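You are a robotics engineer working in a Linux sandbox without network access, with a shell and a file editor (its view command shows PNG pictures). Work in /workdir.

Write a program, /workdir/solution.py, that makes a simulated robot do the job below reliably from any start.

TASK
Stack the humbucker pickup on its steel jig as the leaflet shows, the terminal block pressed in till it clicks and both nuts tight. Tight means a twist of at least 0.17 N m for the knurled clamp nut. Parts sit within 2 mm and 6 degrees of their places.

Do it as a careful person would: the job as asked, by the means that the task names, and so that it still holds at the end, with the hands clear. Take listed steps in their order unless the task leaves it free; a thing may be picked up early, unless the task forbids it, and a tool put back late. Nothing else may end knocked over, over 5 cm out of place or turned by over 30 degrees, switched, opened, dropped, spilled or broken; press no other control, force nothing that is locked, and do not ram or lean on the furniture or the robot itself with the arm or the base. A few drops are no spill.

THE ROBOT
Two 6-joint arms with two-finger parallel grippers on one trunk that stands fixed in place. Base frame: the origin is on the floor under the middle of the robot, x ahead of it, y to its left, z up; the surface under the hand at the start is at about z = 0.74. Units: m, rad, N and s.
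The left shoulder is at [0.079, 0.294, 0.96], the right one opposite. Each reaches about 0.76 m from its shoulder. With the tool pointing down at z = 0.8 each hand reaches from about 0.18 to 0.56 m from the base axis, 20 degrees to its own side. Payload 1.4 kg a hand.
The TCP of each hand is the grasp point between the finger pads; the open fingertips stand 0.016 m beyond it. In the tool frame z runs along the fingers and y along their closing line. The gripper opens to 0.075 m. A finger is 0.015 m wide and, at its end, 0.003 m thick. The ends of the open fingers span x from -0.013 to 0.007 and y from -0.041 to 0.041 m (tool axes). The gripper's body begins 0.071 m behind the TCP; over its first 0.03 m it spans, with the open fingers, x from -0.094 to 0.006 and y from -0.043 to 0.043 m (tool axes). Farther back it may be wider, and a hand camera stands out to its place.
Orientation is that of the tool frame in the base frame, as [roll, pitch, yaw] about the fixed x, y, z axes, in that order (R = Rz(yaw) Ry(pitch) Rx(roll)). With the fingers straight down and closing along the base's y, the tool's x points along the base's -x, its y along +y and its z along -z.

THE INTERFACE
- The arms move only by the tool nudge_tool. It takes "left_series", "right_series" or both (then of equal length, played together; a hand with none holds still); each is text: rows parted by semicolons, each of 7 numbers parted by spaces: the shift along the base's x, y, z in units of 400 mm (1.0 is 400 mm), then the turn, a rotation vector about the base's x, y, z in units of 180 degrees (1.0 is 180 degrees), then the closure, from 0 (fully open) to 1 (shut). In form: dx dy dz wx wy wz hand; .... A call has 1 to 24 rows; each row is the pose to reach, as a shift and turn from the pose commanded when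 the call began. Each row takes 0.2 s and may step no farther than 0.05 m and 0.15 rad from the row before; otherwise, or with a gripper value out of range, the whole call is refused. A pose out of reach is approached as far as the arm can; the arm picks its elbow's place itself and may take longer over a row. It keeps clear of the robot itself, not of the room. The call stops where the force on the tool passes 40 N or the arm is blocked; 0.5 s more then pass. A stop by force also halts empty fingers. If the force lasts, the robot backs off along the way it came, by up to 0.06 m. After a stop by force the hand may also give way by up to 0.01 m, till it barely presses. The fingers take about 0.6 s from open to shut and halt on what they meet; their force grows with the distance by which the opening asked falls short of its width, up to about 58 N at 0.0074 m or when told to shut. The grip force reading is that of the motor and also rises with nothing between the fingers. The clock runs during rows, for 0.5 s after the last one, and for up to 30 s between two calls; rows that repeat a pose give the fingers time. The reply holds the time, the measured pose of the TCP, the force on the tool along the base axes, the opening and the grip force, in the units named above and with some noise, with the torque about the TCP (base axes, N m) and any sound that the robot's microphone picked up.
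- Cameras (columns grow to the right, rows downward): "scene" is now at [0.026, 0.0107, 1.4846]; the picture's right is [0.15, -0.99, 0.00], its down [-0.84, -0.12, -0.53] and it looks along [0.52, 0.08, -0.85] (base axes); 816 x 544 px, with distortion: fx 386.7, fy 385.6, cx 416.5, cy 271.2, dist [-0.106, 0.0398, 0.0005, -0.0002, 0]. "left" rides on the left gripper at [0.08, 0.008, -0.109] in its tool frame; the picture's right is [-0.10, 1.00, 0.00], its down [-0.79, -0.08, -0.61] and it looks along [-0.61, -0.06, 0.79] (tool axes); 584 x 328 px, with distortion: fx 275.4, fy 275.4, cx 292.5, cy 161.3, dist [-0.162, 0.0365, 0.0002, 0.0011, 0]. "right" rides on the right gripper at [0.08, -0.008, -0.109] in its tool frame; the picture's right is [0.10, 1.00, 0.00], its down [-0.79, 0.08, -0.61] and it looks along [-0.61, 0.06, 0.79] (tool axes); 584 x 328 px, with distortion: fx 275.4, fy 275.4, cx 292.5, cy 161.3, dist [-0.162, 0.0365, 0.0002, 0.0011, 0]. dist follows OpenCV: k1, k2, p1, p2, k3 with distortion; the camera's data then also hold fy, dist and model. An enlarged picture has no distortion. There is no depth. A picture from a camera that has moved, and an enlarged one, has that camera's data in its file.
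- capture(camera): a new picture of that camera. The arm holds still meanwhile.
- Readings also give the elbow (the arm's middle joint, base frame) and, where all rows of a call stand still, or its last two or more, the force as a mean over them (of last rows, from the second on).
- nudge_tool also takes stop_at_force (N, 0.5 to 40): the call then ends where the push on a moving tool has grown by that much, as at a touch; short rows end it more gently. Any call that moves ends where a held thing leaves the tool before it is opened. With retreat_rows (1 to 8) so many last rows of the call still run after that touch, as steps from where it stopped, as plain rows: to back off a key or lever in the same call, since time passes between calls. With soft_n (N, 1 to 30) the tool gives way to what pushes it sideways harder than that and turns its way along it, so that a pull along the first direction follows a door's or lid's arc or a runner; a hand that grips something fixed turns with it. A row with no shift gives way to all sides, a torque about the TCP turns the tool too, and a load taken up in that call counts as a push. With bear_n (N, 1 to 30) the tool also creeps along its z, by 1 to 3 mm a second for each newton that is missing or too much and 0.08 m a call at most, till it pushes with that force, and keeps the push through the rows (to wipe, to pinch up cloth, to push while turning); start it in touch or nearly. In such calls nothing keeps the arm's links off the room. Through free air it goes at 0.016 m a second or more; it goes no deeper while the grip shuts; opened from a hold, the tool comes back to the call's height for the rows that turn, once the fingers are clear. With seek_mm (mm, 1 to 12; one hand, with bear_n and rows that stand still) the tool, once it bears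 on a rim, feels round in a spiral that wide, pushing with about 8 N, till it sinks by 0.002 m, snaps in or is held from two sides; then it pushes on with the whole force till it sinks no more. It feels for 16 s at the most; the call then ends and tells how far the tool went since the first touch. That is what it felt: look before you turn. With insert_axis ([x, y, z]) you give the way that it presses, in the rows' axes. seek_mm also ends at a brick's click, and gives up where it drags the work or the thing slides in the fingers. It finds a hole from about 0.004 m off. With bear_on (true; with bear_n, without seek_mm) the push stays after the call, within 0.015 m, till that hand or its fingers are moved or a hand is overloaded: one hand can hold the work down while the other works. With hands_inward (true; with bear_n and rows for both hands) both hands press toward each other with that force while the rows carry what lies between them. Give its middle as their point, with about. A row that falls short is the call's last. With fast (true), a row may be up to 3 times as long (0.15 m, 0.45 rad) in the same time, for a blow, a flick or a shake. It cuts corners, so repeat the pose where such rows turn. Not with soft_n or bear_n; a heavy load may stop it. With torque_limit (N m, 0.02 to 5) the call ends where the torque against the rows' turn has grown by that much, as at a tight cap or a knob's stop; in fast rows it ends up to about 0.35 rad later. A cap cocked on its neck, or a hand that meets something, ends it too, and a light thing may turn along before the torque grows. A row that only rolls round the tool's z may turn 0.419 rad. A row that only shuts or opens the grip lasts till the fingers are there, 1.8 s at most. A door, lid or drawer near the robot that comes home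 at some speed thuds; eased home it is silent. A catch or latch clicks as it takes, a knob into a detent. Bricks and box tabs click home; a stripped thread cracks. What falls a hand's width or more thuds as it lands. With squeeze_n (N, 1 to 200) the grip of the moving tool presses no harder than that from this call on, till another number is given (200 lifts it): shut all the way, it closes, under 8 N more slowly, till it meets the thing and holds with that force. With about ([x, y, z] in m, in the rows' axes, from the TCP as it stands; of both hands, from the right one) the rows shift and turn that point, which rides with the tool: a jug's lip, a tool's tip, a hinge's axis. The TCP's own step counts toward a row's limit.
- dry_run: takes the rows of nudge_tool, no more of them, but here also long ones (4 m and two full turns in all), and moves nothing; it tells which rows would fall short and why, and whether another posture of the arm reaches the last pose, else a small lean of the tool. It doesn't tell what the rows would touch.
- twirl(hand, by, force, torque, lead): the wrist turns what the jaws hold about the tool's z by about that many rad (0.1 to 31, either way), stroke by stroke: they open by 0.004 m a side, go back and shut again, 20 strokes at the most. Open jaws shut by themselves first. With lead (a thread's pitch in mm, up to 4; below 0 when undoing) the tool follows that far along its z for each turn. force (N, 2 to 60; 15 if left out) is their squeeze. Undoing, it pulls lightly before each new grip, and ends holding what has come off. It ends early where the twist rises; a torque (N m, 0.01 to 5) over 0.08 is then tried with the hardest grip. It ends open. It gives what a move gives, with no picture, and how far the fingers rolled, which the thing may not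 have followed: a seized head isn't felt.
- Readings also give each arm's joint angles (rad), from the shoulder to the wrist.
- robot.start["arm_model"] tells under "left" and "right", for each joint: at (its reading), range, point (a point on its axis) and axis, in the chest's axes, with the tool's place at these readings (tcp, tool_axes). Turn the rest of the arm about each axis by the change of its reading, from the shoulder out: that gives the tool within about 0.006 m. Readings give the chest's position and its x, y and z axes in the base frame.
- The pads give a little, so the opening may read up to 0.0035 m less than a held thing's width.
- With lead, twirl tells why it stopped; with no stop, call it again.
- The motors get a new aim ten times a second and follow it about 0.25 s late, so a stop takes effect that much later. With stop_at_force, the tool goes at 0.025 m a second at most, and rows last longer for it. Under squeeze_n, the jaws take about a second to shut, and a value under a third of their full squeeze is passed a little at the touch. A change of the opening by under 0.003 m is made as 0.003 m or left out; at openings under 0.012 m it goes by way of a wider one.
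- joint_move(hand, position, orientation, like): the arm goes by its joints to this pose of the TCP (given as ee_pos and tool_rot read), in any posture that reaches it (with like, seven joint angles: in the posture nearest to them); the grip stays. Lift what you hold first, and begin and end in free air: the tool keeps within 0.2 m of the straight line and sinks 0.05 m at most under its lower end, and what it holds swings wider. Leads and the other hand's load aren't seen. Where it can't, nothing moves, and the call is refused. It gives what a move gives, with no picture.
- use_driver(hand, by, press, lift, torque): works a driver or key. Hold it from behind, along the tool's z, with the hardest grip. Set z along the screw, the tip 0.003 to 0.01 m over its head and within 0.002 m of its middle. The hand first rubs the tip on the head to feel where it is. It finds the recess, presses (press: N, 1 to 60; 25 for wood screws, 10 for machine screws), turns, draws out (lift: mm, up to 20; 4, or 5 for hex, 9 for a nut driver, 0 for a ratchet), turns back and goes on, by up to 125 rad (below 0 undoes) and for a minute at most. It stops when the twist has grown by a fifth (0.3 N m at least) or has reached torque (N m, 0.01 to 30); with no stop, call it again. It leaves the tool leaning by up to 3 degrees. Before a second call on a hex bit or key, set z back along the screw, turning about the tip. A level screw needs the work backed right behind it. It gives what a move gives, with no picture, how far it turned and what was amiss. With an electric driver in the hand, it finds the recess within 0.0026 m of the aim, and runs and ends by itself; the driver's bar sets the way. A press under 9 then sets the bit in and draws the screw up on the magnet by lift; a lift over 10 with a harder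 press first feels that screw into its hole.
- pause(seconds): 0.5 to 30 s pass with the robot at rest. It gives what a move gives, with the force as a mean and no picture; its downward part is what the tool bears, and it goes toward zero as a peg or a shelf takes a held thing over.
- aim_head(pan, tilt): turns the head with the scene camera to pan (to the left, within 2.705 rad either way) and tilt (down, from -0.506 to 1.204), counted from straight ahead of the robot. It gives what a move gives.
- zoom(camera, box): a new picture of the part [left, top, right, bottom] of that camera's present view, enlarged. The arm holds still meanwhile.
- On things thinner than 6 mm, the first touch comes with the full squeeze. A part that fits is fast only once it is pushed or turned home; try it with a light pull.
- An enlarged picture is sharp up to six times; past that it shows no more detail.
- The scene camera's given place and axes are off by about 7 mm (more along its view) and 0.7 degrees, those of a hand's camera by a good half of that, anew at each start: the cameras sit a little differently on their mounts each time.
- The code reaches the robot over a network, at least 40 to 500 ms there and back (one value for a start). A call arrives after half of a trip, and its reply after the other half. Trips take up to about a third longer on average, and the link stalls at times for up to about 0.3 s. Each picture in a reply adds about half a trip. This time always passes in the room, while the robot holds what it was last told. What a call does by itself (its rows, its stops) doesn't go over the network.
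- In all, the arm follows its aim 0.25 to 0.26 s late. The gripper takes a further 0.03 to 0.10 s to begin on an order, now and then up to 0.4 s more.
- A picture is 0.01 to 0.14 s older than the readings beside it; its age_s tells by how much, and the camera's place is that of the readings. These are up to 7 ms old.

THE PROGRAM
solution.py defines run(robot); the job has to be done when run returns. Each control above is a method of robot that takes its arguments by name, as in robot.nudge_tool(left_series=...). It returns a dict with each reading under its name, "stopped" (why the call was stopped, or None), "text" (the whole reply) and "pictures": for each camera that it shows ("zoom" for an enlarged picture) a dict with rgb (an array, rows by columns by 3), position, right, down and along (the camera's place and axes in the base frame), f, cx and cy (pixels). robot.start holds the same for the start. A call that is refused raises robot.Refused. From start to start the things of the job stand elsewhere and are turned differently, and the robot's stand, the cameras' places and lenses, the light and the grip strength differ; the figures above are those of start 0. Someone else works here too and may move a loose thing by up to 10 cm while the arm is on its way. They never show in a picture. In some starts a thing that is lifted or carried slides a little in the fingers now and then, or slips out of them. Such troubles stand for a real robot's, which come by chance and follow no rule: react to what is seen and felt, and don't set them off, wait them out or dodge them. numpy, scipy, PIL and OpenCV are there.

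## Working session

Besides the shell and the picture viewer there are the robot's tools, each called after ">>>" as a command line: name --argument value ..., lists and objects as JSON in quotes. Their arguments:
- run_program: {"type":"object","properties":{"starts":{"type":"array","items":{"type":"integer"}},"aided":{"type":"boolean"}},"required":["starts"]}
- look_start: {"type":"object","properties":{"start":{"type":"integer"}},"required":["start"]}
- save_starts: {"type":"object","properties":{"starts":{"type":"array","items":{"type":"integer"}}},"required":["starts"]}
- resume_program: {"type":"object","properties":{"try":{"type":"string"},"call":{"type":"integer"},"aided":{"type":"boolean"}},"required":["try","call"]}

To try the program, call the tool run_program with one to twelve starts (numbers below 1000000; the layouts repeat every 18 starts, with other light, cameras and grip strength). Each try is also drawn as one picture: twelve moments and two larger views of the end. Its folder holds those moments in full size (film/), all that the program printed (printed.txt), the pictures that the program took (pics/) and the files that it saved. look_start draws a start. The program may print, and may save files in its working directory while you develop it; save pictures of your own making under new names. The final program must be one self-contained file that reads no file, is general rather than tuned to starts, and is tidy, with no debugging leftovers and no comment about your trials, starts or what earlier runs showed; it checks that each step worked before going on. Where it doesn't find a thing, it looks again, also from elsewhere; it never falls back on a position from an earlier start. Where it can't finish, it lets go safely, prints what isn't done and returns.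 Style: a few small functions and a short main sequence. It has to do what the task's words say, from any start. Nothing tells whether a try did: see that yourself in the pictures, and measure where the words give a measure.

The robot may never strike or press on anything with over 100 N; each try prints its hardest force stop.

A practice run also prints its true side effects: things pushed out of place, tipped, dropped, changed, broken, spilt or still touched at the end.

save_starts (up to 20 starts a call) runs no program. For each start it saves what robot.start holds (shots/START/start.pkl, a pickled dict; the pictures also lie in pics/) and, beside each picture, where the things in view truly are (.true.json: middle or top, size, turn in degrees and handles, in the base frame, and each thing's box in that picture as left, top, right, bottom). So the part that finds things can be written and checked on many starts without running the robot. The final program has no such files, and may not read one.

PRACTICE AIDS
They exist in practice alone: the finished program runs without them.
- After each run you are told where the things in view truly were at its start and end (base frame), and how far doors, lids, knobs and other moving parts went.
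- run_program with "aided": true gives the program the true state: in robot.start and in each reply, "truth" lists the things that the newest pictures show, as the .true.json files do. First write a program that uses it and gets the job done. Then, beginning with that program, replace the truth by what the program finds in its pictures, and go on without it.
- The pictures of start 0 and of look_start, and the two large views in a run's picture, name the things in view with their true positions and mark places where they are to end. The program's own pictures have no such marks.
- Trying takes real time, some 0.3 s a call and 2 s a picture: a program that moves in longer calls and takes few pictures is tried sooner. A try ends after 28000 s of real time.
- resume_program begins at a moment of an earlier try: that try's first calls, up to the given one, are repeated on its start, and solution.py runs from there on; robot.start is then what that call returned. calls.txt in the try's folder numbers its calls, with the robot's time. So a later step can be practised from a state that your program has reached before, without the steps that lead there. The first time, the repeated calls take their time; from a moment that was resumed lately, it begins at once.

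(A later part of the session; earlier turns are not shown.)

```bash
cd /workdir/dev; cat p3_vision.py p4_arm.py
```

```text
# ---------------------------------------------------------------- fitting shapes to pictures

class View:
    """An enlarged picture, its camera's pose and its colour gradients."""

    def __init__(self, picture, T, white=215):
        self.T, self.rgb, self.f, self.white = T, picture["rgb"], picture["f"], white
        self.centre = np.array([picture["cx"], picture["cy"]])
        self.size = np.array(self.rgb.shape[1::-1])
        self.tone = cv2.GaussianBlur(np.log(self.rgb.astype(np.float32) + 25), (0, 0), 1.0)
        self.gx = cv2.Sobel(self.tone, -1, 1, 0, scale=1 / 8)
        self.gy = cv2.Sobel(self.tone, -1, 0, 1, scale=1 / 8)
        self.grain = max(0.002, float(np.percentile(norm(self.gx[::4, ::4]), 35)))

    @property
    def eye(self):
        return self.T[:3, 3]

    @property
    def projection(self):
        return np.array([[self.f, 0, self.centre[0]], [0, self.f, self.centre[1]], [0, 0, 1]]) @ self.T[:3, :3].T

    def project(self, points):
        c = (points - self.eye) @ self.T[:3, :3]
        return c[..., :2] / np.maximum(c[..., 2:], 1) * self.f + self.centre

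    def ray(self, pixels):
        flat = (np.asarray(pixels) - self.centre) / self.f
        return np.concatenate([flat, np.ones_like(flat[..., :1])], -1) @ self.T[:3, :3].T

    def on_level(self, pixels, z):
        ray = self.ray(pixels)
        return self.eye + ray * ((z - self.eye[2]) / ray[..., 2:])

    def shows(self, pixels, border=3):
        return ((pixels > border) & (pixels < self.size - 1 - border)).all(-1)

    def sample(self, image, pixels):
        flat = pixels.astype(np.float32).reshape(len(pixels), -1, 2)
        return cv2.remap(image, flat, None, cv2.INTER_LINEAR).reshape(*pixels.shape[:-1], -1)

    def contrast(self, pixels, normals):
        """How strongly an edge with these normals shows at these pixels."""
        gx, gy = self.sample(self.gx, pixels), self.sample(self.gy, pixels)
        nx, ny = normals[..., :1], normals[..., 1:]
        return (norm(gx * nx + gy * ny) - 0.8 * norm(gx * ny - gy * nx)).clip(0)

    def belief(self, contrast, faint=0.008):
        return contrast ** 2 / (contrast ** 2 + (3 * self.grain) ** 2 + faint ** 2)


def camera_pose(picture):
    T = frame(1000 * np.array(picture["position"]), picture["right"], picture["down"], picture["along"])
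    return pose(T[:3, 3], turn_of(T))


def outline(view, bodies, others=(), most=700):
    """The bodies' edge points that the view should show, with their pixels and normals in the picture."""
    points, tangents, lengths = [], [], []
    for body in bodies:
        seen = body.shape.facing(apply(inv(body.T), view.eye))
        points.append(apply(body.T, body.shape.points[seen]))
        tangents.append(body.shape.tangents[seen] @ body.T[:3, :3].T)
        lengths.append(body.shape.lengths[seen])
    points, tangents, lengths = np.vstack(points), np.vstack(tangents), np.concatenate(lengths)
    pixels = view.project(points)
    along = view.project(points + tangents) - pixels
    spans = np.cumsum(norm(along) * lengths * view.shows(pixels))
    keep = np.flatnonzero(np.diff(spans // max(2.5, spans[-1] / most), prepend=0))
    keep = keep[in_sight(view, points[keep], [*bodies, *others], bodies)]
    return points[keep], pixels[keep], unit(along[keep])[:, ::-1] * [1, -1]


def in_sight(view, points, bodies, exact=()):
    """The indices of the points that none of the bodies hides."""
    keep = np.arange(len(points))
    for body in bodies:
        to_body = inv(body.T)
        margin = 0.4 if body.kind == "finger" and body not in exact else -0.2
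        keep = keep[~body.shape.hides(apply(to_body, points[keep]), apply(to_body, view.eye), margin)]
    return keep


def support(view, pixels, normals, faint=0.008):
    """For each edge point, how well the picture bears it out, from 0 to 1."""
    if not len(pixels):
        return np.zeros(0)
    line = pixels[:, None] + np.arange(-3, 4)[:, None] * normals[:, None]
    contrast = view.contrast(line, normals[:, None])
    top = contrast[:, 2:5].max(1)
    return view.belief(top, faint) * (top >= 0.9 * contrast.max(1))


def best_shift(view, pixels, normals, reach):
    """The shift in the picture, within the reach, that lays the edge points best on edges."""
    few = slice(None, None, max(1, len(pixels) // 160))
    shift = np.zeros(2)
    for span, step in ((reach, max(2, reach / 14)), (max(2, reach / 14), max(1, reach / 42))):
        side = np.arange(-span, span + 0.01, step)
        shifts = shift + np.stack(np.meshgrid(side, side), -1).reshape(-1, 2)
        score = view.belief(view.contrast(pixels[few, None] + shifts, normals[few, None])).mean(0)
        shift = shifts[np.argmax(score * (1 - 0.12 * (norm(shifts) / reach) ** 2))]
    return shift


def edge_offsets(view, pixels, normals, reach):
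    """Along each normal, the edges that the picture has: their offsets and how much each is to be believed."""
    steps = np.arange(-reach - 1, reach + 2.0)
    c = view.contrast(pixels[:, None] + steps[:, None] * normals[:, None], normals[:, None])
    a, b, c = c[:, :-2], c[:, 1:-1], c[:, 2:]
    offsets = steps[1:-1] + np.clip(0.5 * (a - c) / (a - 2 * b + c - 1e-9), -0.5, 0.5)
    return offsets, ((b > a) & (b >= c)) * view.belief(b) * (b / (b.max(1, keepdims=True) + 1e-9)) ** 0.5


def fit(views, bodies, others, pivot, spread, search=0, reaches=(9, 5, 3)):
    """Moves the bodies as one till their edges meet those in the views.

    The spread tells how far they may be off along and about the pivot's axes, the search how many mm sideways
    they are first looked for. Returns the motion and the share of the edges that were found."""
    spin = np.r_[0, 0, 0, bodies[0].T[:3, 2] @ pivot[:3, :3]] * (len(bodies) == 1 and bodies[0].kind in ("pole", "sleeve", "nut"))
    prior, change, share = np.diag(np.array(spread, float) ** -2) + 1e6 * np.outer(spin, spin), np.zeros(6), 0.0
    for turn, reach in enumerate(reaches):
        moved = pivot @ pose(change[:3], change[3:])
        now = [b.at(moved @ inv(pivot) @ b.T) for b in bodies]
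        rows = []
        for view in views:
            points, pixels, normals = outline(view, now, others)
            if len(points) < 8:
                continue
            nudges = [moved @ pose(d[:3], d[3:]) @ inv(moved) for d in np.eye(6) * 1e-3]
            slopes = np.stack([((view.project(apply(n, points)) - pixels) * normals).sum(1) for n in nudges], 1) * 1e3
            shift = np.zeros(2)
            if search and turn == 0:
                shift = best_shift(view, pixels, normals, search * view.f / np.median(norm(points - view.eye)))
            offsets, beliefs = edge_offsets(view, pixels + shift, normals, reach)
            rows.append((slopes, offsets + (normals @ shift)[:, None], beliefs, normals @ shift))
        if not rows:
            return np.eye(4), 0.0
        slopes, offsets, beliefs, guess = (np.concatenate(part) for part in zip(*rows))
        index = np.arange(len(slopes))
        for width in np.geomspace(0.7 * reach, 0.3 * reach, 4):
            weights = beliefs * np.exp(-0.5 * ((offsets - guess[:, None]) / width) ** 2)
            pick = weights.argmax(1)
            weighted = slopes.T * weights[index, pick] / (width ** 2 * max(1, len(slopes) / 150))
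            step = np.linalg.solve(weighted @ slopes + prior, weighted @ offsets[index, pick] - prior @ change)
            guess = slopes @ step
        change += step
        share = float(((beliefs > 0.3) & (np.abs(offsets - guess[:, None]) < 1.5)).any(1).mean())
    return pivot @ pose(change[:3], change[3:]) @ inv(pivot), share


# ---------------------------------------------------------------- the arms

UPPER, FORE, WRIST, TOOL, ELBOW_SET = 264.0, 252.3, 74.1, np.array([44.5, 0, 166.0]), 0.24
LOW = np.array([-2.0, -1.53, ELBOW_SET + np.arccos(0.99), -1.535, -1.535, -2.06])
HIGH = np.array([2.0, 2.05, 2.72, 1.535, 1.535, 2.06])
INWARD = 1.12                        # swung farther inward, the elbow meets the trunk
STIFFNESS = np.array([80, 80, 80, 10, 10, 10])      # of the joints, in N m for each rad
OPEN, SAFE = 75.0, 820.0


def joints(base, T):
    """Joint angles for tool poses (any leading axes), and how far they stay from their limits."""
    R = T[..., :3, :3]
    wrist = T[..., :3, 3] - R @ TOOL - base
    swing = np.arctan2(wrist[..., 1], wrist[..., 0])
    c, s = np.cos(swing)[..., None], np.sin(swing)[..., None]
    out, across = c * R[..., 0, :] + s * R[..., 1, :], c * R[..., 1, :] - s * R[..., 0, :]
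    pitch = np.arctan2(out[..., 2], R[..., 2, 2]) % (2 * np.pi)
    r, z = norm(wrist[..., :2]) - 20 - WRIST * np.sin(pitch), wrist[..., 2] - WRIST * np.cos(pitch)
    stretch = (r * r + z * z - UPPER ** 2 - FORE ** 2) / (2 * UPPER * FORE)
    bend = np.arccos(stretch.clip(-1, 0.99))
    shoulder = np.arctan2(r, z) - np.arctan2(FORE * np.sin(bend), UPPER + FORE * np.cos(bend))
    q = np.stack([swing, shoulder, bend + ELBOW_SET, pitch - shoulder - bend - ELBOW_SET,
                  -np.arcsin(across[..., 2].clip(-1, 1)), np.arctan2(across[..., 0], across[..., 1])], -1)
    margin = np.minimum(np.minimum(q - LOW, HIGH - q).min(-1), INWARD + np.sign(base[1]) * swing)
    return q, margin - (stretch - 0.99).clip(0)


def tool_pose(base, q):
    T = pose(base, q[0] * Z) @ pose(20 * X, q[1] * Y) @ pose(UPPER * Z, (q[2] - ELBOW_SET) * Y)
    return T @ pose(FORE * Z, (q[3] + ELBOW_SET) * Y) @ pose(WRIST * Z, q[4] * X) @ pose(turn=q[5] * Z) @ pose(TOOL)


def rates(base, q):
    """How the tool's pose changes with each joint, a row for each."""
    return np.array([offset(tool_pose(base, q), tool_pose(base, q + d)) for d in np.eye(6) * 1e-3]) * 1e3


def offset(a, b):
    """The shift and the turn, in the base's axes, that lead from one pose to another."""
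    return np.r_[b[:3, 3] - a[:3, 3], turn_of(b @ inv(a))]


def shifted(T, by):
    by = np.r_[by, np.zeros(6 - len(by))]
    return pose(by[:3]) @ about(T[:3, 3], by[3:]) @ T


class Camera:
    def __init__(self, robot, name):
        self.robot, self.name, self.white, picture = robot, name, 215, robot.start["pictures"][name]
        self.size = np.array(picture["rgb"].shape[1::-1])
        self.lens = np.array([[picture["f"], 0, picture["cx"]], [0, picture.get("fy", picture["f"]), picture["cy"]], [0, 0, 1]])
        self.dist = np.array(picture.get("dist", np.zeros(5)), float)

    def zoom(self, T, points):
        """A picture, as much enlarged as still shows these points, of the camera at pose T."""
        seen = apply(inv(T), points)
        seen[:, 2] = np.maximum(seen[:, 2], norm(seen[:, :2]) / 1.6)
        pixels = cv2.projectPoints(seen, np.zeros(3), np.zeros(3), self.lens, self.dist)[0][:, 0].clip(0, self.size)
        half = self.size / 2 * np.clip((np.ptp(pixels, axis=0) / self.size).max(), 1 / 6, 1)
        middle = np.clip((pixels.min(0) + pixels.max(0)) / 2, half, self.size - half)
        box = np.r_[middle - half, middle + half].round().astype(int).tolist()
        return View(self.robot.zoom(camera=self.name, box=box)["pictures"]["zoom"], T, self.white)


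def eased(length):
    """Shares of a way that is so many full rows long, slow at both ends."""
    n = int(np.ceil(1.6 * length)) + 1
    return (1 - np.cos(np.pi * np.arange(1, n + 1) / n)) / 2


def rows_for(step, mm=45):
    return max(norm(step[:3]) / mm, norm(step[3:]) / 0.135)


def glide(a, b, mm=45):
    step = offset(a, b)
    return [shifted(a, step * share) for share in eased(rows_for(step, mm))]


class Arm:
    """An arm with its hand and camera. Its poses are true ones: the readings, set right by what the camera has seen."""

    def __init__(self, robot, side):
        self.robot, self.side, self.camera = robot, side, Camera(robot, side)
        points = 1000 * (np.array(robot.start["arm_model"][side]["point"]) + robot.start["chest position"])
        self.base = np.r_[points[0, :2], points[1, 2]]
        self.heard = ""
        self.note(robot.start)
        self.mount = inv(self.read) @ camera_pose(robot.start["pictures"][side])
        self.aim, self.asked = self.read, OPEN
        self.error, self.sag = np.zeros(6), np.zeros(6)     # from the reading to the truth, from the aim to the reading
        self.errors, self.failures, self.held, self.width, self.parked = [], [], None, 0, False

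    def note(self, reply):
        self.reply = reply
        self.heard += str(reply.get("heard", ""))
        self.read = pose(1000 * np.array(reply[self.side + "_ee_pos"]))
        self.read[:3, :3] = Rotation.from_euler("xyz", reply[self.side + "_tool_rot"]).as_matrix()
        self.opening = 1000 * reply[self.side + "_gripper_width"]

    @property
    def tool(self):
        return shifted(self.read, self.error)

    def margin(self, T):
        return joints(self.base + self.error[:3], T)[1]

    def aim_for(self, T):
        return shifted(T, -self.error - self.sag)

    def reachable(self, T):
        """The pose itself, or the nearest one that the joints allow."""
        q, margin = joints(self.base, T)
        return T if margin > -1e-4 else tool_pose(self.base, q.clip(LOW, HIGH))

    def play(self, aims, **options):
        """Sends the hand through these aims; tells whether it got to the end or was stopped by a torque limit."""
        aims = [self.reachable(aim) for aim in aims]
        steps = [(a, offset(a, b)) for a, b in zip([self.aim, *aims], aims)]
        aims = [shifted(a, step * share) for a, step in steps for share in np.linspace(0, 1, 2 + int(rows_for(step) / 1.05))[1:]]
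        for first in range(0, len(aims), 24):
            rows = [[*offset(self.aim, aim) / np.repeat([400, np.pi], 3), 1 - self.asked / OPEN] for aim in aims[first:first + 24]]
            series = ";".join(" ".join(f"{value:.6f}" for value in row) for row in rows)
            self.note(self.robot.nudge_tool(**{self.side + "_series": series}, **options))
            if self.reply["stopped"] or "out of reach" in self.reply["text"]:
                self.aim = shifted(self.read, -self.sag)
                if "torque_limit" in options and "torque" in str(self.reply["stopped"]):
                    return False
                raise Trouble(self.reply["stopped"] or "the arm doesn't reach there")
            self.aim = aims[first:first + 24][-1]
        return True

    def shaken(self, aim, rows=10, size=0.012):
        """Aims that shake the joints out of their friction, less and less, round this aim."""
        q = joints(self.base, aim)[0]
        back = inv(tool_pose(self.base, q)) @ aim
        return [tool_pose(self.base, q + (-1) ** i * a * np.array([0.5, 1.7, -1.3, 1.1, -0.9, 1])) @ back
                for i, a in enumerate(np.r_[np.linspace(size, size / 4, rows - 1), 0])]

    def go(self, T, before=(), mm=30):
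        """Goes straight to a pose, after the aims before, and comes to rest there free of friction."""
        aim = self.aim_for(T)
        self.play([*before, *glide(before[-1] if before else self.aim, aim, mm), *self.shaken(aim)])
        short = offset(self.aim, self.read) - self.sag
        if norm(short[:3]) > 30:
            raise Trouble("something is in the hand's way")
        self.sag += 0.5 * short / max(1, norm(short[:3]) / 8)

    def pressing(self, T, force):
        """The aim that bends the soft joints so that the tool, held up at pose T, presses straight down with this force."""
        aim = self.aim_for(T)
        q = joints(self.base, aim)[0]
        bent = (q - force * rates(self.base, q)[:, 2] / 1000 / STIFFNESS).clip(LOW, HIGH)
        return tool_pose(self.base, bent) @ inv(tool_pose(self.base, q)) @ aim

    def grip(self, opening, **options):
        self.asked = float(np.clip(opening, 0, OPEN))
        self.play([self.aim], **options)

    def own(self):
        """The fingers and what they hold, as bodies."""
        return fingers(self.tool, self.opening) + ([self.held.at(self.tool @ self.held.T)] if self.held else [])

    def above(self, T):
        """The pose over T at which the hand and its load pass over everything."""
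        points = np.vstack([Ground.hand[:, :3]] + ([apply(self.held.T, self.held.shape.corners)] if self.held else []))
        for _ in range(3):
            T = self.reachable(pose(max(0, SAFE - apply(T, points)[:, 2].min()) * Z) @ T)
        return T

    def causes(self, T):
        """The joint angles at a pose, and how offsets of the joints and of the table would show there."""
        q = joints(self.base, T)[0]
        return q, np.hstack([0.03 * rates(self.base, q).T, np.diag([8, 8, 8, 0.01, 0.01, 0.01])])

    def likely_error(self, T):
        """The error to be expected at a pose, from those seen so far, the near and late ones counting most."""
        q, here = self.causes(T)
        rows, seen = [np.eye(12)], [np.zeros(12)]
        for age, (at, there, error) in enumerate(self.errors[::-1]):
            noise = np.repeat([0.7, 0.005], 3) * (1 + norm(q - at) / 0.2 + age / 10)
            rows.append(there / noise[:, None])
            seen.append(error / noise)
        return here @ np.linalg.lstsq(np.vstack(rows), np.concatenate(seen), rcond=None)[0]

    def travel(self, T):
        """Goes up, across by the joints, and down to a pose."""
        up = self.aim_for(self.above(self.tool))
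        self.error = self.likely_error(T)
        a, b = joints(self.base, np.array([up, self.aim_for(self.above(T))]))[0]
        way = [tool_pose(self.base, a + (b - a) * share) for share in np.linspace(0, 1, 11)]
        length = 10 * max(rows_for(offset(p, q), 42) for p, q in zip(way, way[1:]))
        across = [self.above(tool_pose(self.base, a + (b - a) * share)) for share in eased(length)]
        self.go(T, glide(self.aim, up, 30) + across)
        self.parked = False

    def park(self):
        if not self.parked:
            side = np.sign(self.base[1])
            self.travel(pose([170, 500 * side, 1000], side * Z) @ pose(turn=np.pi * Y))
            self.parked = True

    def calibrate(self):
        """Finds the camera's true place on the hand from how it sees the fingers."""
        looks = []
        for opening in (OPEN, 35):
            self.grip(opening)
            view = self.camera.zoom(self.mount, [[6, side * (opening / 2 + 12), z] for side in TWO for z in (26, -20)])
            looks.append((view, fingers(np.eye(4), self.opening)))

        def fitted(motion):
            shares = 0
            for (view, bodies), spread in zip([looks[0], *looks], (3, 3, 0.15)):
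                step, share = fit([view], [b.at(motion @ b.T) for b in bodies], [], np.eye(4), [spread] * 3 + [0.002] * 3, 0, (9, 5, 3))
                motion, shares = step @ motion, shares + share
            return shares, motion

        starts = [pose(self.mount[:3, :3] @ [right, down, 0]) for right in (-6, -3, 0, 3, 6) for down in (-7.5, -5, -2.5, 0, 2.5, 5, 7.5)]
        self.mount = inv(max(map(fitted, starts), key=lambda found: found[0])[1]) @ self.mount

    def view(self, points):
        return self.camera.zoom(self.tool @ self.mount, points)

    def correct(self, view, motion):
        """Takes in that the scene showed itself moved in this view."""
        self.error = offset(self.read, inv(motion) @ self.tool)
        view.T = self.tool @ self.mount

    def look(self, points, scene):
        """A picture round these points, with the hand's true pose found from the known bodies in it."""
        view, tool, own = self.view(points), self.tool, self.own()
        motion, view.share = fit([view], scene, own, tool, [3] * 3 + [0.015] * 3, 5)
        starts = [(about(tool[:3, 3], roll * DEG * view.T[:3, 2]), 22) for roll in (0, -2, 2, -4, 4, -6, 6)]
        starts += [(pose(view.T[:3, :3] @ shift), 5) for shift in ring(11, 0, n=8)]
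        for start, reach in starts if view.share < 0.7 or not self.errors else starts[:1]:
            for search in (reach, 3):
                step, share = fit([view], [b.at(start @ b.T) for b in scene], own, tool, [6] * 3 + [0.05] * 3, search, (9, 6, 4, 3))
                start = step @ start
            if share > view.share + 0.03:
                motion, view.share = start, share
        if view.share > 0.45:
            self.correct(view, motion)
            self.errors.append((*self.causes(self.tool), self.error))
        return view
```

```bash
cd /workdir/dev; cat p5_plan.py p6_find.py
```

```text
# ---------------------------------------------------------------- choosing grips

PAD = 10 * Z                        # the point between the pads that goes to a part's grip point
ROOMS = np.array([1, 3, 6, 10, 16])  # by how much the height maps are widened
RELAY = 5                           # the cost of putting a part by and taking it anew
HALF_TURN = [np.eye(4), pose(turn=np.pi * Z)]
ROUND = [pose(turn=a * DEG * Z) for a in range(0, 360, 10)]


def both_ways_up(turns, height):
    return turns + [T @ about(height / 2 * Z, np.pi * X) for T in turns]


def grips(width, axis, points, step=5):
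    """Tool poses all round a closing axis, in the part's frame, each with its width and its cost."""
    across = np.cross(axis, [1, 1, 1]) * [abs(axis[1]), abs(axis[2]), abs(axis[0])]
    across = unit(across)
    return [(pose(point, a * DEG * axis) @ frame((0, 0, 0), np.cross(way * axis, across), way * axis, across) @ pose(-PAD),
             width, cost) for *point, cost in points for way in TWO for a in np.arange(0, 360, step)]


class Handling:
    """For a kind: its grips, the turns that leave it the same, the ways it may be put by, how much higher it may be taken,
    how far it may drop into its place, how high over that place it meets its guide, and how far it sinks as that takes it."""

    def __init__(self, grips, equal, rests, rise, drop, rim, sink=2.3):
        self.grips, self.widths, self.costs = (np.array(column) for column in zip(*grips))
        self.equal, self.rests, self.rise, self.drop = np.array(equal), turned(rests, 45), rise, drop
        self.rim, self.sink = rim, sink


def turned(ways, step):
    return [pose(turn=yaw * DEG * Z) @ pose(turn=np.array(lie) * DEG) for lie, span in ways for yaw in range(0, span, step)]


ALONG = (-30, -15, 0, 15, 30)
HANDLING = {
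    "plate": Handling(grips(58, Y, [(x, 0, 3.5, 0) for x in (-33, 33)]), HALF_TURN[:1], [(FLAT, 360)], 4.6, 8, 36),
    "block": Handling(grips(18, X, [(0, 0, 9, 0)]) + grips(10, Y, [(0, 0, 10, 0.5)]), HALF_TURN, [(SIDE, 360)], 7.5, 1, 4.8),
    "coil": Handling(grips(24, Y, [(x, 0, 16, abs(x) / 15) for x in ALONG]) + grips(16, Z, [(0, 6, 8, 0)]),
                     both_ways_up(HALF_TURN, 16), [(FLAT, 180)], 2, 10.7, 13),
    "pole": Handling(grips(9.4, Y, [(0, 0, 17, 0)]), both_ways_up(ROUND, 23), [(FLAT, 1), (SIDE, 180)], 7.5, 10, 16),
    "cover": Handling(grips(58, Y, [(x, 0, 12, abs(x) / 15) for x in ALONG]), HALF_TURN, [(FLAT, 180)], 4, 5, 33),
    "sleeve": Handling(grips(14, Y, [(0, 0, 14, 0)]), both_ways_up(ROUND, 20), [(FLAT, 1), (SIDE, 180)], 5.5, 10, 30),
    "nut": Handling(grips(24.8, Y, [(0, 0, 9, 0)], 2.5), ROUND, [(FLAT, 1)], 3, 0, 10, 0.8),
}


def hand_points():
    """Points on the outside of the hand: place, side, whether the finger's opening moves it, and the room it needs."""
    rows = []
    for z in (16.5, 12, 7, *range(0, -53, -7), -53):
        far, thick = -9.5 - 1.24 * (16 - z), np.interp(z, [-66, -10, 16], [28, 7.2, 2.8])
        across = [(0, 0), (0, 1), (thick, 1)] + [(thick / 2, 1)] * (z < -20)
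        rows += [(x, side * y, z, side, opens, z < 0) for side in TWO for x in (far, 6) for y, opens in across]
    rows += [(x, y, z, 0, 0, 2) for x, z in ((-94, -58), (-94, -75), (6, -71)) for y in np.linspace(-45, 45, 7)]
    rows += [(x, y, -71, 0, 0, 2) for x in (-70, -45, -20) for y in (-45, 45)]
    rows += [(x, y, z, 0, 0, 2) for x, z in ((72, -99), (92, -108), (104, -126), (20, -166)) for y in (-22, -7, 7, 22)]
    rows += [(-100, y, z, 0, 0, 3) for y in (-45, -15, 15, 45) for z in (-100, -166)]
    return np.array(rows, float)


class Ground:
    """Height maps of the table with these bodies on it, in steps of 1 mm."""
    corner, hand = np.array([100, -600]), hand_points()

    def __init__(self, bodies):
        heights = np.full((1400, 800), TABLE, np.float32)
        for body in bodies:
            for corners, planes in zip(body.shape.solids, body.shape.planes):
                corners, planes = (apply(body.T, corners)[:, :2] - self.corner).round().astype(np.int32), planes @ inv(body.T)
                low = (corners := corners.clip(0, [799, 1399]).astype(np.int32)).min(0)
                patch = cv2.fillConvexPoly(np.zeros(np.ptp(corners, axis=0)[::-1] + 1, np.uint8), cv2.convexHull(corners - low), 1)
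                x, y = (np.argwhere(patch)[:, ::-1] + low).T
                roofs = planes[planes[:, 2] > 0.5]
                tops = -(np.column_stack([x, y]) + self.corner) @ (roofs[:, :2] / roofs[:, 2:3]).T - roofs[:, 3] / roofs[:, 2]
                heights[y, x] = np.maximum(heights[y, x], tops.min(1))
            for corners, _ in body.shape.rims if body.kind == "tray" else ():
                cv2.fillConvexPoly(heights, (apply(body.T, corners)[:, :2] - self.corner).round().astype(np.int32), MAT)
        self.maps = np.stack([cv2.dilate(heights, cv2.getStructuringElement(cv2.MORPH_ELLIPSE, (2 * r + 1,) * 2)) for r in ROOMS])

    def height(self, points, room=0):
        x, y = np.moveaxis((points[..., :2] - self.corner + 0.5).astype(int), -1, 0)
        return self.maps[room, y.clip(0, 1399), x.clip(0, 799)]

    def rise(self, T, width, gap, more=0):
        """How far the hand at these poses has to rise to be clear, its fingers a gap away from the part."""
        side, opens, room = self.hand[:, 3], self.hand[:, 4], self.hand[:, 5].astype(int)
        out = side * (np.asarray(width)[..., None] / 2 + opens * gap)
        points = self.hand[:, :3] @ T[..., :3, :3].swapaxes(-1, -2) + T[..., None, :3, 3] + out[..., None] * T[..., None, :3, 1]
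        return (self.height(points, room + more) + ROOMS[room] - points[..., 2]).max(-1)


for name, way in HANDLING.items():      # a grip costs more the more of the part reaches out of the camera's view
    way.costs = way.costs + [(apply(inv(grip), SHAPES[name].corners) @ [1, 0, 0.16] - 58).max().clip(0) / 8 for grip in way.grips]


def tool_costs(arm, ground, T, width, may_rise, spare=0.04):
    """How awkward it is for an arm to come down to each of these tool poses; infinite where it can't."""
    cost = np.full(T.shape[:-2], np.inf)
    ok = T[..., 2, 2] < -0.4
    margin = np.minimum(arm.margin(T[ok]), arm.margin(pose(30 * Z) @ T[ok]))
    ok[ok], margin = margin > spare, margin[margin > spare]
    T, width = T[ok], np.broadcast_to(width, ok.shape)[ok]
    rise = ground.rise(T, width, 3).clip(0)
    cramped = (ground.rise(T, width, 6, 1) - rise).clip(0, 12)
    tilt = np.hypot(np.arctan2(-T[:, 2, 0], -T[:, 2, 2]) - 5 * DEG, 2 * np.arcsin(T[:, 2, 1]))
    failed = sum((T[:, :3, :3] * failure[:3, :3]).sum((1, 2)) > 1 + 2 * np.cos(12 * DEG) for failure in arm.failures)
    cost[ok] = np.where(rise <= may_rise, (tilt / 0.45) ** 2 + 0.15 / margin + 0.2 * rise + 0.2 * cramped + 2 * failed, np.inf)
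    return cost


def grip_costs(arms, ground, kind, T, may_rise, skew=0):
    """For each arm and grip, the cost of holding a part at pose T, and the tool's pose. A skewed grip turns the part as it shuts."""
    handling = HANDLING[kind]
    tools = (T @ handling.equal)[:, None] @ handling.grips
    pads = (tools @ pose(PAD))[..., :3, 3]
    tools = pose(turn=skew * Z) @ tools
    tools[..., :3, 3] += pads - apply(pose(turn=skew * Z), pads)
    widths = skewed(handling.widths, skew)
    costs = np.array([tool_costs(arm, ground, tools, widths, may_rise) for arm in arms]) + np.where(widths < OPEN - 5, 0, np.inf)
    return costs.min(1) + handling.costs / 2, tools[costs.argmin(1), np.arange(len(widths))]


def skewed(width, skew):
    return width / np.cos(skew) + 20 * np.tan(abs(skew))


def rests(board, ground, kind, turns, most=4):
    """Clear poses on the table in front of the board, a few for each turn."""
    spots = [apply(board.T, (along, -out, TABLE - MAT)) for along in range(-330, 331, 55) for out in (175, 215)]
    spots.sort(key=lambda spot: abs(spot[1] - board.T[1, 3] / 2))
    poses = []
    for body in (Body(kind, turn) for turn in turns):
        points = apply(body.T, body.shape.points[::4]) - body.middle
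        clear = [spot for spot in spots if ground.height(spot + points, -1).max() < TABLE + 1]
        poses += [pose(spot - [*body.middle[:2], body.corners[:, 2].min()]) @ body.T for spot in clear[:2 * most:2] + clear[3:2 * most:4]]
    return poses


def on_its_side(part):
    return part.kind == "coil" and abs(part.T[2, 2]) < 0.6


def plan(arms, world, part, goal):
    """The cheapest way of a part to its goal: cost, part, and the first move's arm, tool pose, grip, skew and rest (None: the goal)."""
    ground, handling = Ground(without(world, part)), HANDLING[part.kind]
    take = grip_costs(arms, ground, part.kind, part.T, handling.rise)
    give = grip_costs(arms, ground, part.kind, goal, handling.drop)[0]
    busy = np.array([[0.7 * arm.parked] for arm in arms])
    moves = [(take[0] + give + busy, take[1], 0, None)]
    if moves[0][0].min() > 2 * RELAY:
        poses = rests(world[0], ground, part.kind, turned([(TIPPED, 360)], 45) if on_its_side(part) else handling.rests)
        holds = np.array([grip_costs(arms, ground, part.kind, T, 1 if T[2, 2] > 0.9 else handling.rise)[0] for T in poses]).reshape(len(poses), *give.shape)
        onward = np.zeros(len(poses)) if on_its_side(part) else (holds + give).min((1, 2), initial=np.inf)
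        onward = np.minimum(onward, [((hold + holds).min((1, 2)) + onward).min() + RELAY for hold in holds])
        for skew in np.array([0, -20, 20, -35, 35, -50, 50]) * DEG:
            costs, tools = grip_costs(arms, ground, part.kind, part.T, handling.rise, skew)
            moves += [(costs + hold + rest + RELAY + 14 * abs(skew), tools, skew, T) for hold, rest, T in zip(holds, onward, poses)]
    costs, tools, skew, rest = min(moves, key=lambda move: move[0].min())
    arm, grip = np.unravel_index(costs.argmin(), costs.shape)
    return costs.min(), part, arms[arm], tools[arm, grip], grip, skew, rest


# ---------------------------------------------------------------- finding the things

FIXED = {"tray": (212.8, -76.9, 0), "holder": (-120.1, 75.6, 0), "riser": (-220, -84, 0)}     # on the board, in its axes
MAT_COLOUR = np.array([0.415, 0.61, 0.535])
GRAIN, WAYS = 0.45, 8                # mm a pixel of the view from above, and how many directions of edges are told apart

# For each kind: its colours, and how it may lie, each way with the range of turns that look different.
LOOKS = {
    "jig": (["grey", "glare"], [(FLAT, 180)]),
    "plate": (["red"], [(FLAT, 360)]),
    "cover": (["teal"], [(FLAT, 180)]),
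    "coil": (["grey", "copper", "glare"], [(FLAT, 180), (SIDE, 180), ((20, 0, 0), 360), ((42, 0, 0), 360), ((0, 10, 0), 360)]),
    "block": (["yellow"], [(SIDE, 360), (END, 360), (FLAT, 180), ((180, 0, 0), 180)]),
    "nut": (["dark"], [(FLAT, 1)]),
    "sleeve": (["grey"], [(FLAT, 1), (SIDE, 180)]),
    "pole": (["grey", "brass", "glare"], [(FLAT, 1), (SIDE, 180), ((25, 0, 0), 360)]),
}


def colours_of(view):
    r, g, b = np.moveaxis(cv2.blur(view.rgb, (3, 3)) / np.float32(view.white), -1, 0) + 0.03
    grey = (r > 0.8 * g) & (r < 1.17 * g) & (b > 0.78 * g) & (b < 1.35 * g)
    return {"grey": grey, "dark": grey & (g < 0.55), "glare": (r > 1.05) & (g > 0.9), "red": (r > 1.55 * g) & (b > 0.7 * g),
            "teal": (g > 1.9 * r) & (b > 0.95 * g), "yellow": (b < 0.55 * g) & (r < 1.35 * g) & (r > 0.95 * g),
            "copper": (r > 1.3 * g) & (b < 0.7 * g), "brass": (b < 0.55 * g) & (r > 0.8 * g)}


def green(rgb):
    r, g, b = np.moveaxis(cv2.GaussianBlur(rgb, (0, 0), 1.5).astype(np.float32), -1, 0)
    return (g > 1.2 * r) & (g < 1.9 * r) & (g > 1.07 * b) & (g < 1.7 * b) & (g > 30)


def white_of(rgb):
    """How white would show, going by the mat."""
    return np.median(rgb[green(rgb)], axis=0) / MAT_COLOUR


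def tint(view, body, others, colours=None):
    """The share of a body, as far as it is in sight, that shows in its colours."""
    points = body.shape.points[::2]
    points = apply(body.T, points + 2 * unit(body.shape.middle - points))
    pixels = view.project(points[in_sight(view, points, others)])
    columns, rows = pixels[view.shows(pixels)].astype(int).T
    masks = colours_of(view)
    return np.any([masks[colour][rows, columns] for colour in colours or LOOKS[body.kind][0]], axis=0).sum() / max(len(rows), 1)


def square(width):
    return np.ones((width, width), np.uint8)


def largest(mask, opening):
    """The hull of the largest patch of a mask, without what is thinner than the opening."""
    solid = np.zeros(mask.shape, np.uint8)
    cv2.drawContours(solid, cv2.findContours(mask.astype(np.uint8), cv2.RETR_EXTERNAL, cv2.CHAIN_APPROX_SIMPLE)[0], -1, 1, -1)
    patches = cv2.findContours(cv2.morphologyEx(solid, cv2.MORPH_OPEN, square(opening)), cv2.RETR_EXTERNAL, cv2.CHAIN_APPROX_SIMPLE)[0]
    return cv2.convexHull(max(patches, key=cv2.contourArea))[:, 0] if patches else []


def way_of(normals):
    return (np.arctan2(normals[:, 1], normals[:, 0]) * WAYS / np.pi).round().astype(int) % WAYS


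def leans(body):
    return abs(body.T[2, :3]).max() < np.cos(1.5 * DEG)


class Overview(View):
    """Pictures of a camera, joined into one that looks straight down, with the edges that nothing explains yet."""

    def __init__(self, camera, T, middle):
        eye, shape = T[:3, 3], (np.array([540, 900]) / GRAIN).astype(int)
        self.T, self.f = frame(eye, -Y, -X, -Z), (eye[2] - MAT) / GRAIN
        self.centre = shape[::-1] / 2 + (middle - eye)[1::-1] / GRAIN
        total, weights = np.zeros((*shape, 3), np.float32), np.full((*shape, 1), 1e-6, np.float32)
        for view in [camera.zoom(T, around(middle + [x, y, 0], 165)) for x in (-130, 130) for y in (-295, 0, 295)]:
            warp = self.projection @ inv(view.projection)
            inside = np.minimum(*np.meshgrid(*(np.minimum(np.arange(n), np.arange(n)[::-1]) for n in view.size)))
            rgb, weight = (cv2.warpPerspective(image.astype(np.float32), warp, tuple(shape[::-1])) for image in (view.rgb, inside))
            both = (weight > 2) & (weights[..., 0] > 2)
            gain = np.median((total / weights)[both] / (rgb[both] + 1e-3), axis=0) if both.any() else 1
            total += gain * rgb * weight[..., None]
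            weights += weight[..., None]
        rgb = np.where(weights > 0.5, total / weights, total.sum((0, 1)) / weights.sum())
        super().__init__({"rgb": (215 * rgb / white_of(rgb)).clip(0, 255).astype(np.uint8), "f": self.f,
                          "cx": self.centre[0], "cy": self.centre[1]}, self.T)
        gx, gy = self.gx[::2, ::2], self.gy[::2, ::2]
        across = [norm(gx * np.cos(a) + gy * np.sin(a)) for a in (np.arange(WAYS, dtype=np.float32) * np.pi / WAYS)]
        self.edges = np.array([self.belief((across[i] - 0.8 * across[i - WAYS // 2]).clip(0)) for i in range(WAYS)])
        self.bare = cv2.erode((weights[..., 0] > 0.5).astype(np.uint8), square(9))
        self.free = np.repeat(self.bare[None, ::2, ::2], WAYS, 0)
        self.colours = colours_of(self)

    def cover(self, body, solids=slice(None), ring=False):
        """The pixels that some of a body's solids cover, or those in a ring round them, as an index."""
        pixels = (self.project(body.corners)[:, None] + [[-5], [5]]).reshape(-1, 2).clip(0, self.size - 1).astype(int)
        low, label = pixels.min(0), np.zeros(np.ptp(pixels, axis=0)[::-1] + 1, np.uint8)
        parts = [apply(body.T, corners) for corners in body.shape.solids]
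        for i in np.argsort([-norm(part.mean(0) - self.eye) for part in parts]):
            hull = cv2.convexHull((self.project(parts[i]) - low).round().astype(np.int32))
            cv2.fillConvexPoly(label, hull, int(i in range(len(parts))[solids]))
        rows, columns = np.nonzero(cv2.dilate(label, square(7)) - label if ring else label)
        return rows + low[1], columns + low[0]

    def explain(self, body, others, bearing=()):
        """Takes a body's edges off the maps, and all of it but for the kinds that may be bearing something."""
        _, pixels, normals = outline(self, [body], others, 5000)
        taken = np.zeros_like(self.bare)
        if body.kind not in ("board", "tray", "riser", *bearing):
            taken[self.cover(body, slice(body.kind == "jig", None))] = 1
        for corners, _ in body.shape.rims:
            cv2.fillConvexPoly(taken, self.project(apply(body.T, corners)).astype(np.int32), 1)
        self.bare &= 1 - cv2.dilate(taken, square(3))
        for way, free in enumerate(self.free):
            line = np.zeros_like(free)
            line[tuple((pixels[(way_of(normals) - way + 1) % WAYS < 3] / 2).round().astype(int).T[::-1])] = 1
            free &= (1 - cv2.dilate(line, square(3))) & self.bare[::2, ::2]

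    def guesses(self, kind, most):
        """Rough poses at which the free edges and the colours look most like a thing of this kind."""
        shape, (colours, ways) = SHAPES[kind], LOOKS[kind]
        slack = int(np.clip(shape.radius / 18, 1, 4))
        edges = np.array([cv2.dilate(e, square(2 * slack + 1)) for e in self.edges * self.free])
        width = int(min(np.ptp(shape.corners, axis=0)[:2]) / GRAIN / 2)
        seeds = cv2.blur(np.float32(np.any([self.colours[c][::2, ::2] for c in colours], 0) * self.bare[::2, ::2]), (width, width)) > 0.45
        seeds &= cv2.blur(edges.mean(0), (int(shape.radius / GRAIN),) * 2) > 0.05
        step = slack + (slack > 1)
        seeds = np.argwhere(seeds[::step, ::step]) * step
        tiles, found = (seeds // 80) @ [100, 1], []
        for here in (seeds[tiles == tile] for tile in np.unique(tiles)):
            origin = 2 * here.mean(0)[::-1]
            for lie, yaw in ((lie, yaw) for lie, span in ways for yaw in np.arange(0, span * DEG, min(0.27, 2 * slack / shape.radius))):
                turn = pose(turn=yaw * Z) @ pose(turn=np.array(lie) * DEG)
                _, pixels, normals = outline(self, [self.placed(kind, turn, origin)], most=60)
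                at = (here[:, None] + ((pixels - origin)[:, ::-1] / 2).round().astype(int)).clip(0, np.array(edges.shape[1:]) - 1)
                score = edges[way_of(normals), at[..., 0], at[..., 1]].sum(1) / max(len(pixels), 20)
                while score.max() > 0.35:
                    found.append((score.max(), lie, turn, here[score.argmax()]))
                    score *= norm(here - found[-1][-1]) > 0.6 * shape.radius
        chosen = []
        for _, lie, turn, at in sorted(found, key=lambda guess: -guess[0]):
            same = [norm(at - there) < 0.6 * shape.radius for other, _, there in chosen if other == lie]
            if len(same) < most and sum(same) < (1 if len(ways) < 4 else 2):
                chosen.append((lie, turn, at))
        return [self.placed(kind, turn, 2 * at[::-1]) for _, turn, at in chosen]

    def placed(self, kind, turn, pixel):
        """A body on the level of the mat, turned so, with the middle of its top at this pixel."""
        body = Body(kind, turn)
        return body.at(pose(self.on_level(pixel, MAT + np.ptp(body.corners[:, 2])) - body.top) @ turn)

    def score(self, body, others):
        """How well the picture bears a body out, from 0 to 1."""
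        _, pixels, normals = outline(self, [body], others)
        shown = body
        if body.kind == "pole":     # its sides mirror what it stands on
            shown = Body("top", np.eye(4), Shape([body.corners[body.corners[:, 2] > body.top[2] - 4]], step=99))
        cover = self.cover(shown)
        if len(pixels) < 30 or not len(cover[0]):
            return 0
        columns, rows = (pixels / 2).round().astype(int).T
        edges = np.minimum(support(self, pixels, normals, 0.022), 0.7 + self.free[way_of(normals), rows, columns]).mean()
        inside, outside = (np.any([self.colours[colour][at] for colour in LOOKS[body.kind][0]], axis=0).mean()
                           for at in (cover, self.cover(body, ring=True)))
        return edges * min(1, inside / 0.75) * max(0.6, 1 - outside) * min(1, 0.3 + self.bare[cover].mean()) - 0.06 * leans(body)

    def colour(self, body):
        if body.kind == "pole":
            return "brass" if self.colours["brass"][self.cover(body)].mean() > 0.2 else "steel"
        if body.kind == "coil":
            red, _, blue = np.median(self.rgb[self.cover(body, slice(2))], axis=0)
            body.val = (red - blue) / 100   #D
            return "cream" if red - blue > 12 and red > 70 or red > 170 else "black"
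        return ""


def settle(body, eye, ground):
    """Slides a body along its line of sight till it rests on the ground."""
    ray = (eye - body.middle) / (eye - body.middle)[2]
    low = body.T[2, 3] if body.kind == "jig" else body.corners[:, 2].min()
    level = MAT if body.kind == "jig" or not leans(body) and ground.height(body.middle + (MAT - low) * ray) > MAT - 0.5 else TABLE
    lifts = level - low + np.arange(0, 0.1 if body.kind == "jig" else 40, 0.25)
    points = apply(body.T, body.shape.points[::3])
    tried = points + unit(body.middle - points) * [2.5, 2.5, 0] + lifts[:, None, None] * ray
    sunk = (ground.height(tried) - tried[..., 2]).max(1)
    first = np.argmax(sunk < 0.7)
    return body.at(pose((lifts[first] + (first > 0) * sunk[first].clip(0)) * ray) @ body.T)


def refine(view, body, others, ground, shift=3.0):
    """The body as it meets the view while resting on the ground: level and, where the ground is uneven, leaning."""
    body, fits = settle(body, view.eye, ground), []
    uneven = np.ptp(ground.height(np.vstack([body.corners, body.middle]), 1)) > 3
    for lean in [1e-3] * (not leans(body)) + [0.2] * int(uneven):
        for search in (0, body.shape.radius / 5, 0)[:2 + (lean > 0.1)]:
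            motion, _ = fit([view], [body], others, pose(body.middle), [shift, shift, 0.05, lean, lean, 0.15], search * (lean > 0.1), (7, 4, 3))
            body = settle(body.at(motion @ body.T), view.eye, ground)
        fits.append(body)
    return fits


def near(bodies, body, reach=40):
    return [other for other in without(bodies, body)
            if other.shape.distance(apply(inv(other.T), body.middle)) < body.shape.radius + reach]


def without(world, *bodies):
    return [body for body in world if body not in bodies]


def find_board(view):
    """The board with what is built on it; the view's pose is set right by it."""
    patch = largest(green(view.rgb), 5)
    if not len(patch):
        return []
    corners = view.on_level(cv2.boxPoints(cv2.minAreaRect(patch)), MAT)
    along = unit(max(corners[1] - corners[0], corners[2] - corners[1], key=norm))
    along *= -np.sign(along[1])
    T = frame(corners.mean(0), along, np.cross(Z, along), Z)
    bodies = [Body("board", T)] + [Body(kind, T @ pose(at)) for kind, at in FIXED.items()]
    mat = cv2.fillConvexPoly(np.zeros_like(view.rgb), patch, (255, 255, 255))
    mask = View({"rgb": mat, "f": view.f, "cx": view.centre[0], "cy": view.centre[1]}, view.T)
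    given, spread = view.T, [8, 8, 8, 0.015, 0.015, 0.015]
    view.T = inv(fit([mask], [Body("mat", T)], [], T, spread, 0, (20, 10, 5, 3))[0]) @ view.T
    motion, share = fit([view], bodies[:3], [], T, spread, 0, (4, 3, 3))
    found = inv(motion) @ view.T
    back = offset(found, given)
    back = pose(back[:3] * [1, 1, 0]) @ about(found[:3, 3], back[5] * Z)
    view.T = back @ found
    return [body.at(back @ body.T) for body in bodies if share > 0.3]


def find_leaflet(view, board):
    """A wall where the leaflet stands, behind the board."""
    mask = (view.colours["grey"] & ~view.colours["dark"]).astype(np.uint8)
    mask[view.cover(board)] = mask[int(view.project(board.middle)[1]):] = 0
    mask = cv2.morphologyEx(mask, cv2.MORPH_CLOSE, square(7))
    mask[:12] = cv2.morphologyEx(mask[:12].max(0, keepdims=True), cv2.MORPH_CLOSE, np.ones((1, 300), np.uint8))
    patch = largest(mask, 95)
    if not len(patch):
        return []
    foot = view.on_level(patch, TABLE)
    return [Body("leaflet", np.eye(4), Shape([np.vstack([foot, foot + [25, 0, 120]])], step=20))]


def find(view, world, kind, count, empty=()):
    """The things of a kind that the view shows best, as many as are asked for at most, and none at the empty spots."""
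    ground, found = Ground(world), []
    bodies = [body for guess in view.guesses(kind, 2 + 2 * count) for body in refine(view, guess, near(world, guess), ground)
              if all(norm(body.middle - spot) > 10 for spot in empty)]
    scores = [1.0] * len(bodies)
    while bodies and len(found) < count:
        scores = [view.score(body, near(world, body)) if not found or near([found[-1]], body, 5) or body is found[-1] else score
                  for body, score in zip(bodies, scores)]
        best = bodies[np.argmax(scores)]
        best.score = max(scores); best.second = sorted([s for s, b in zip(scores, bodies) if norm(b.middle - best.middle) > 6] + [0])[-1]   #D
        if max(scores) < 0.22:
            break
        best.colour = view.colour(best)
        view.explain(best, near(world, best))
        world, found = world + [best], found + [best]
    return found
```

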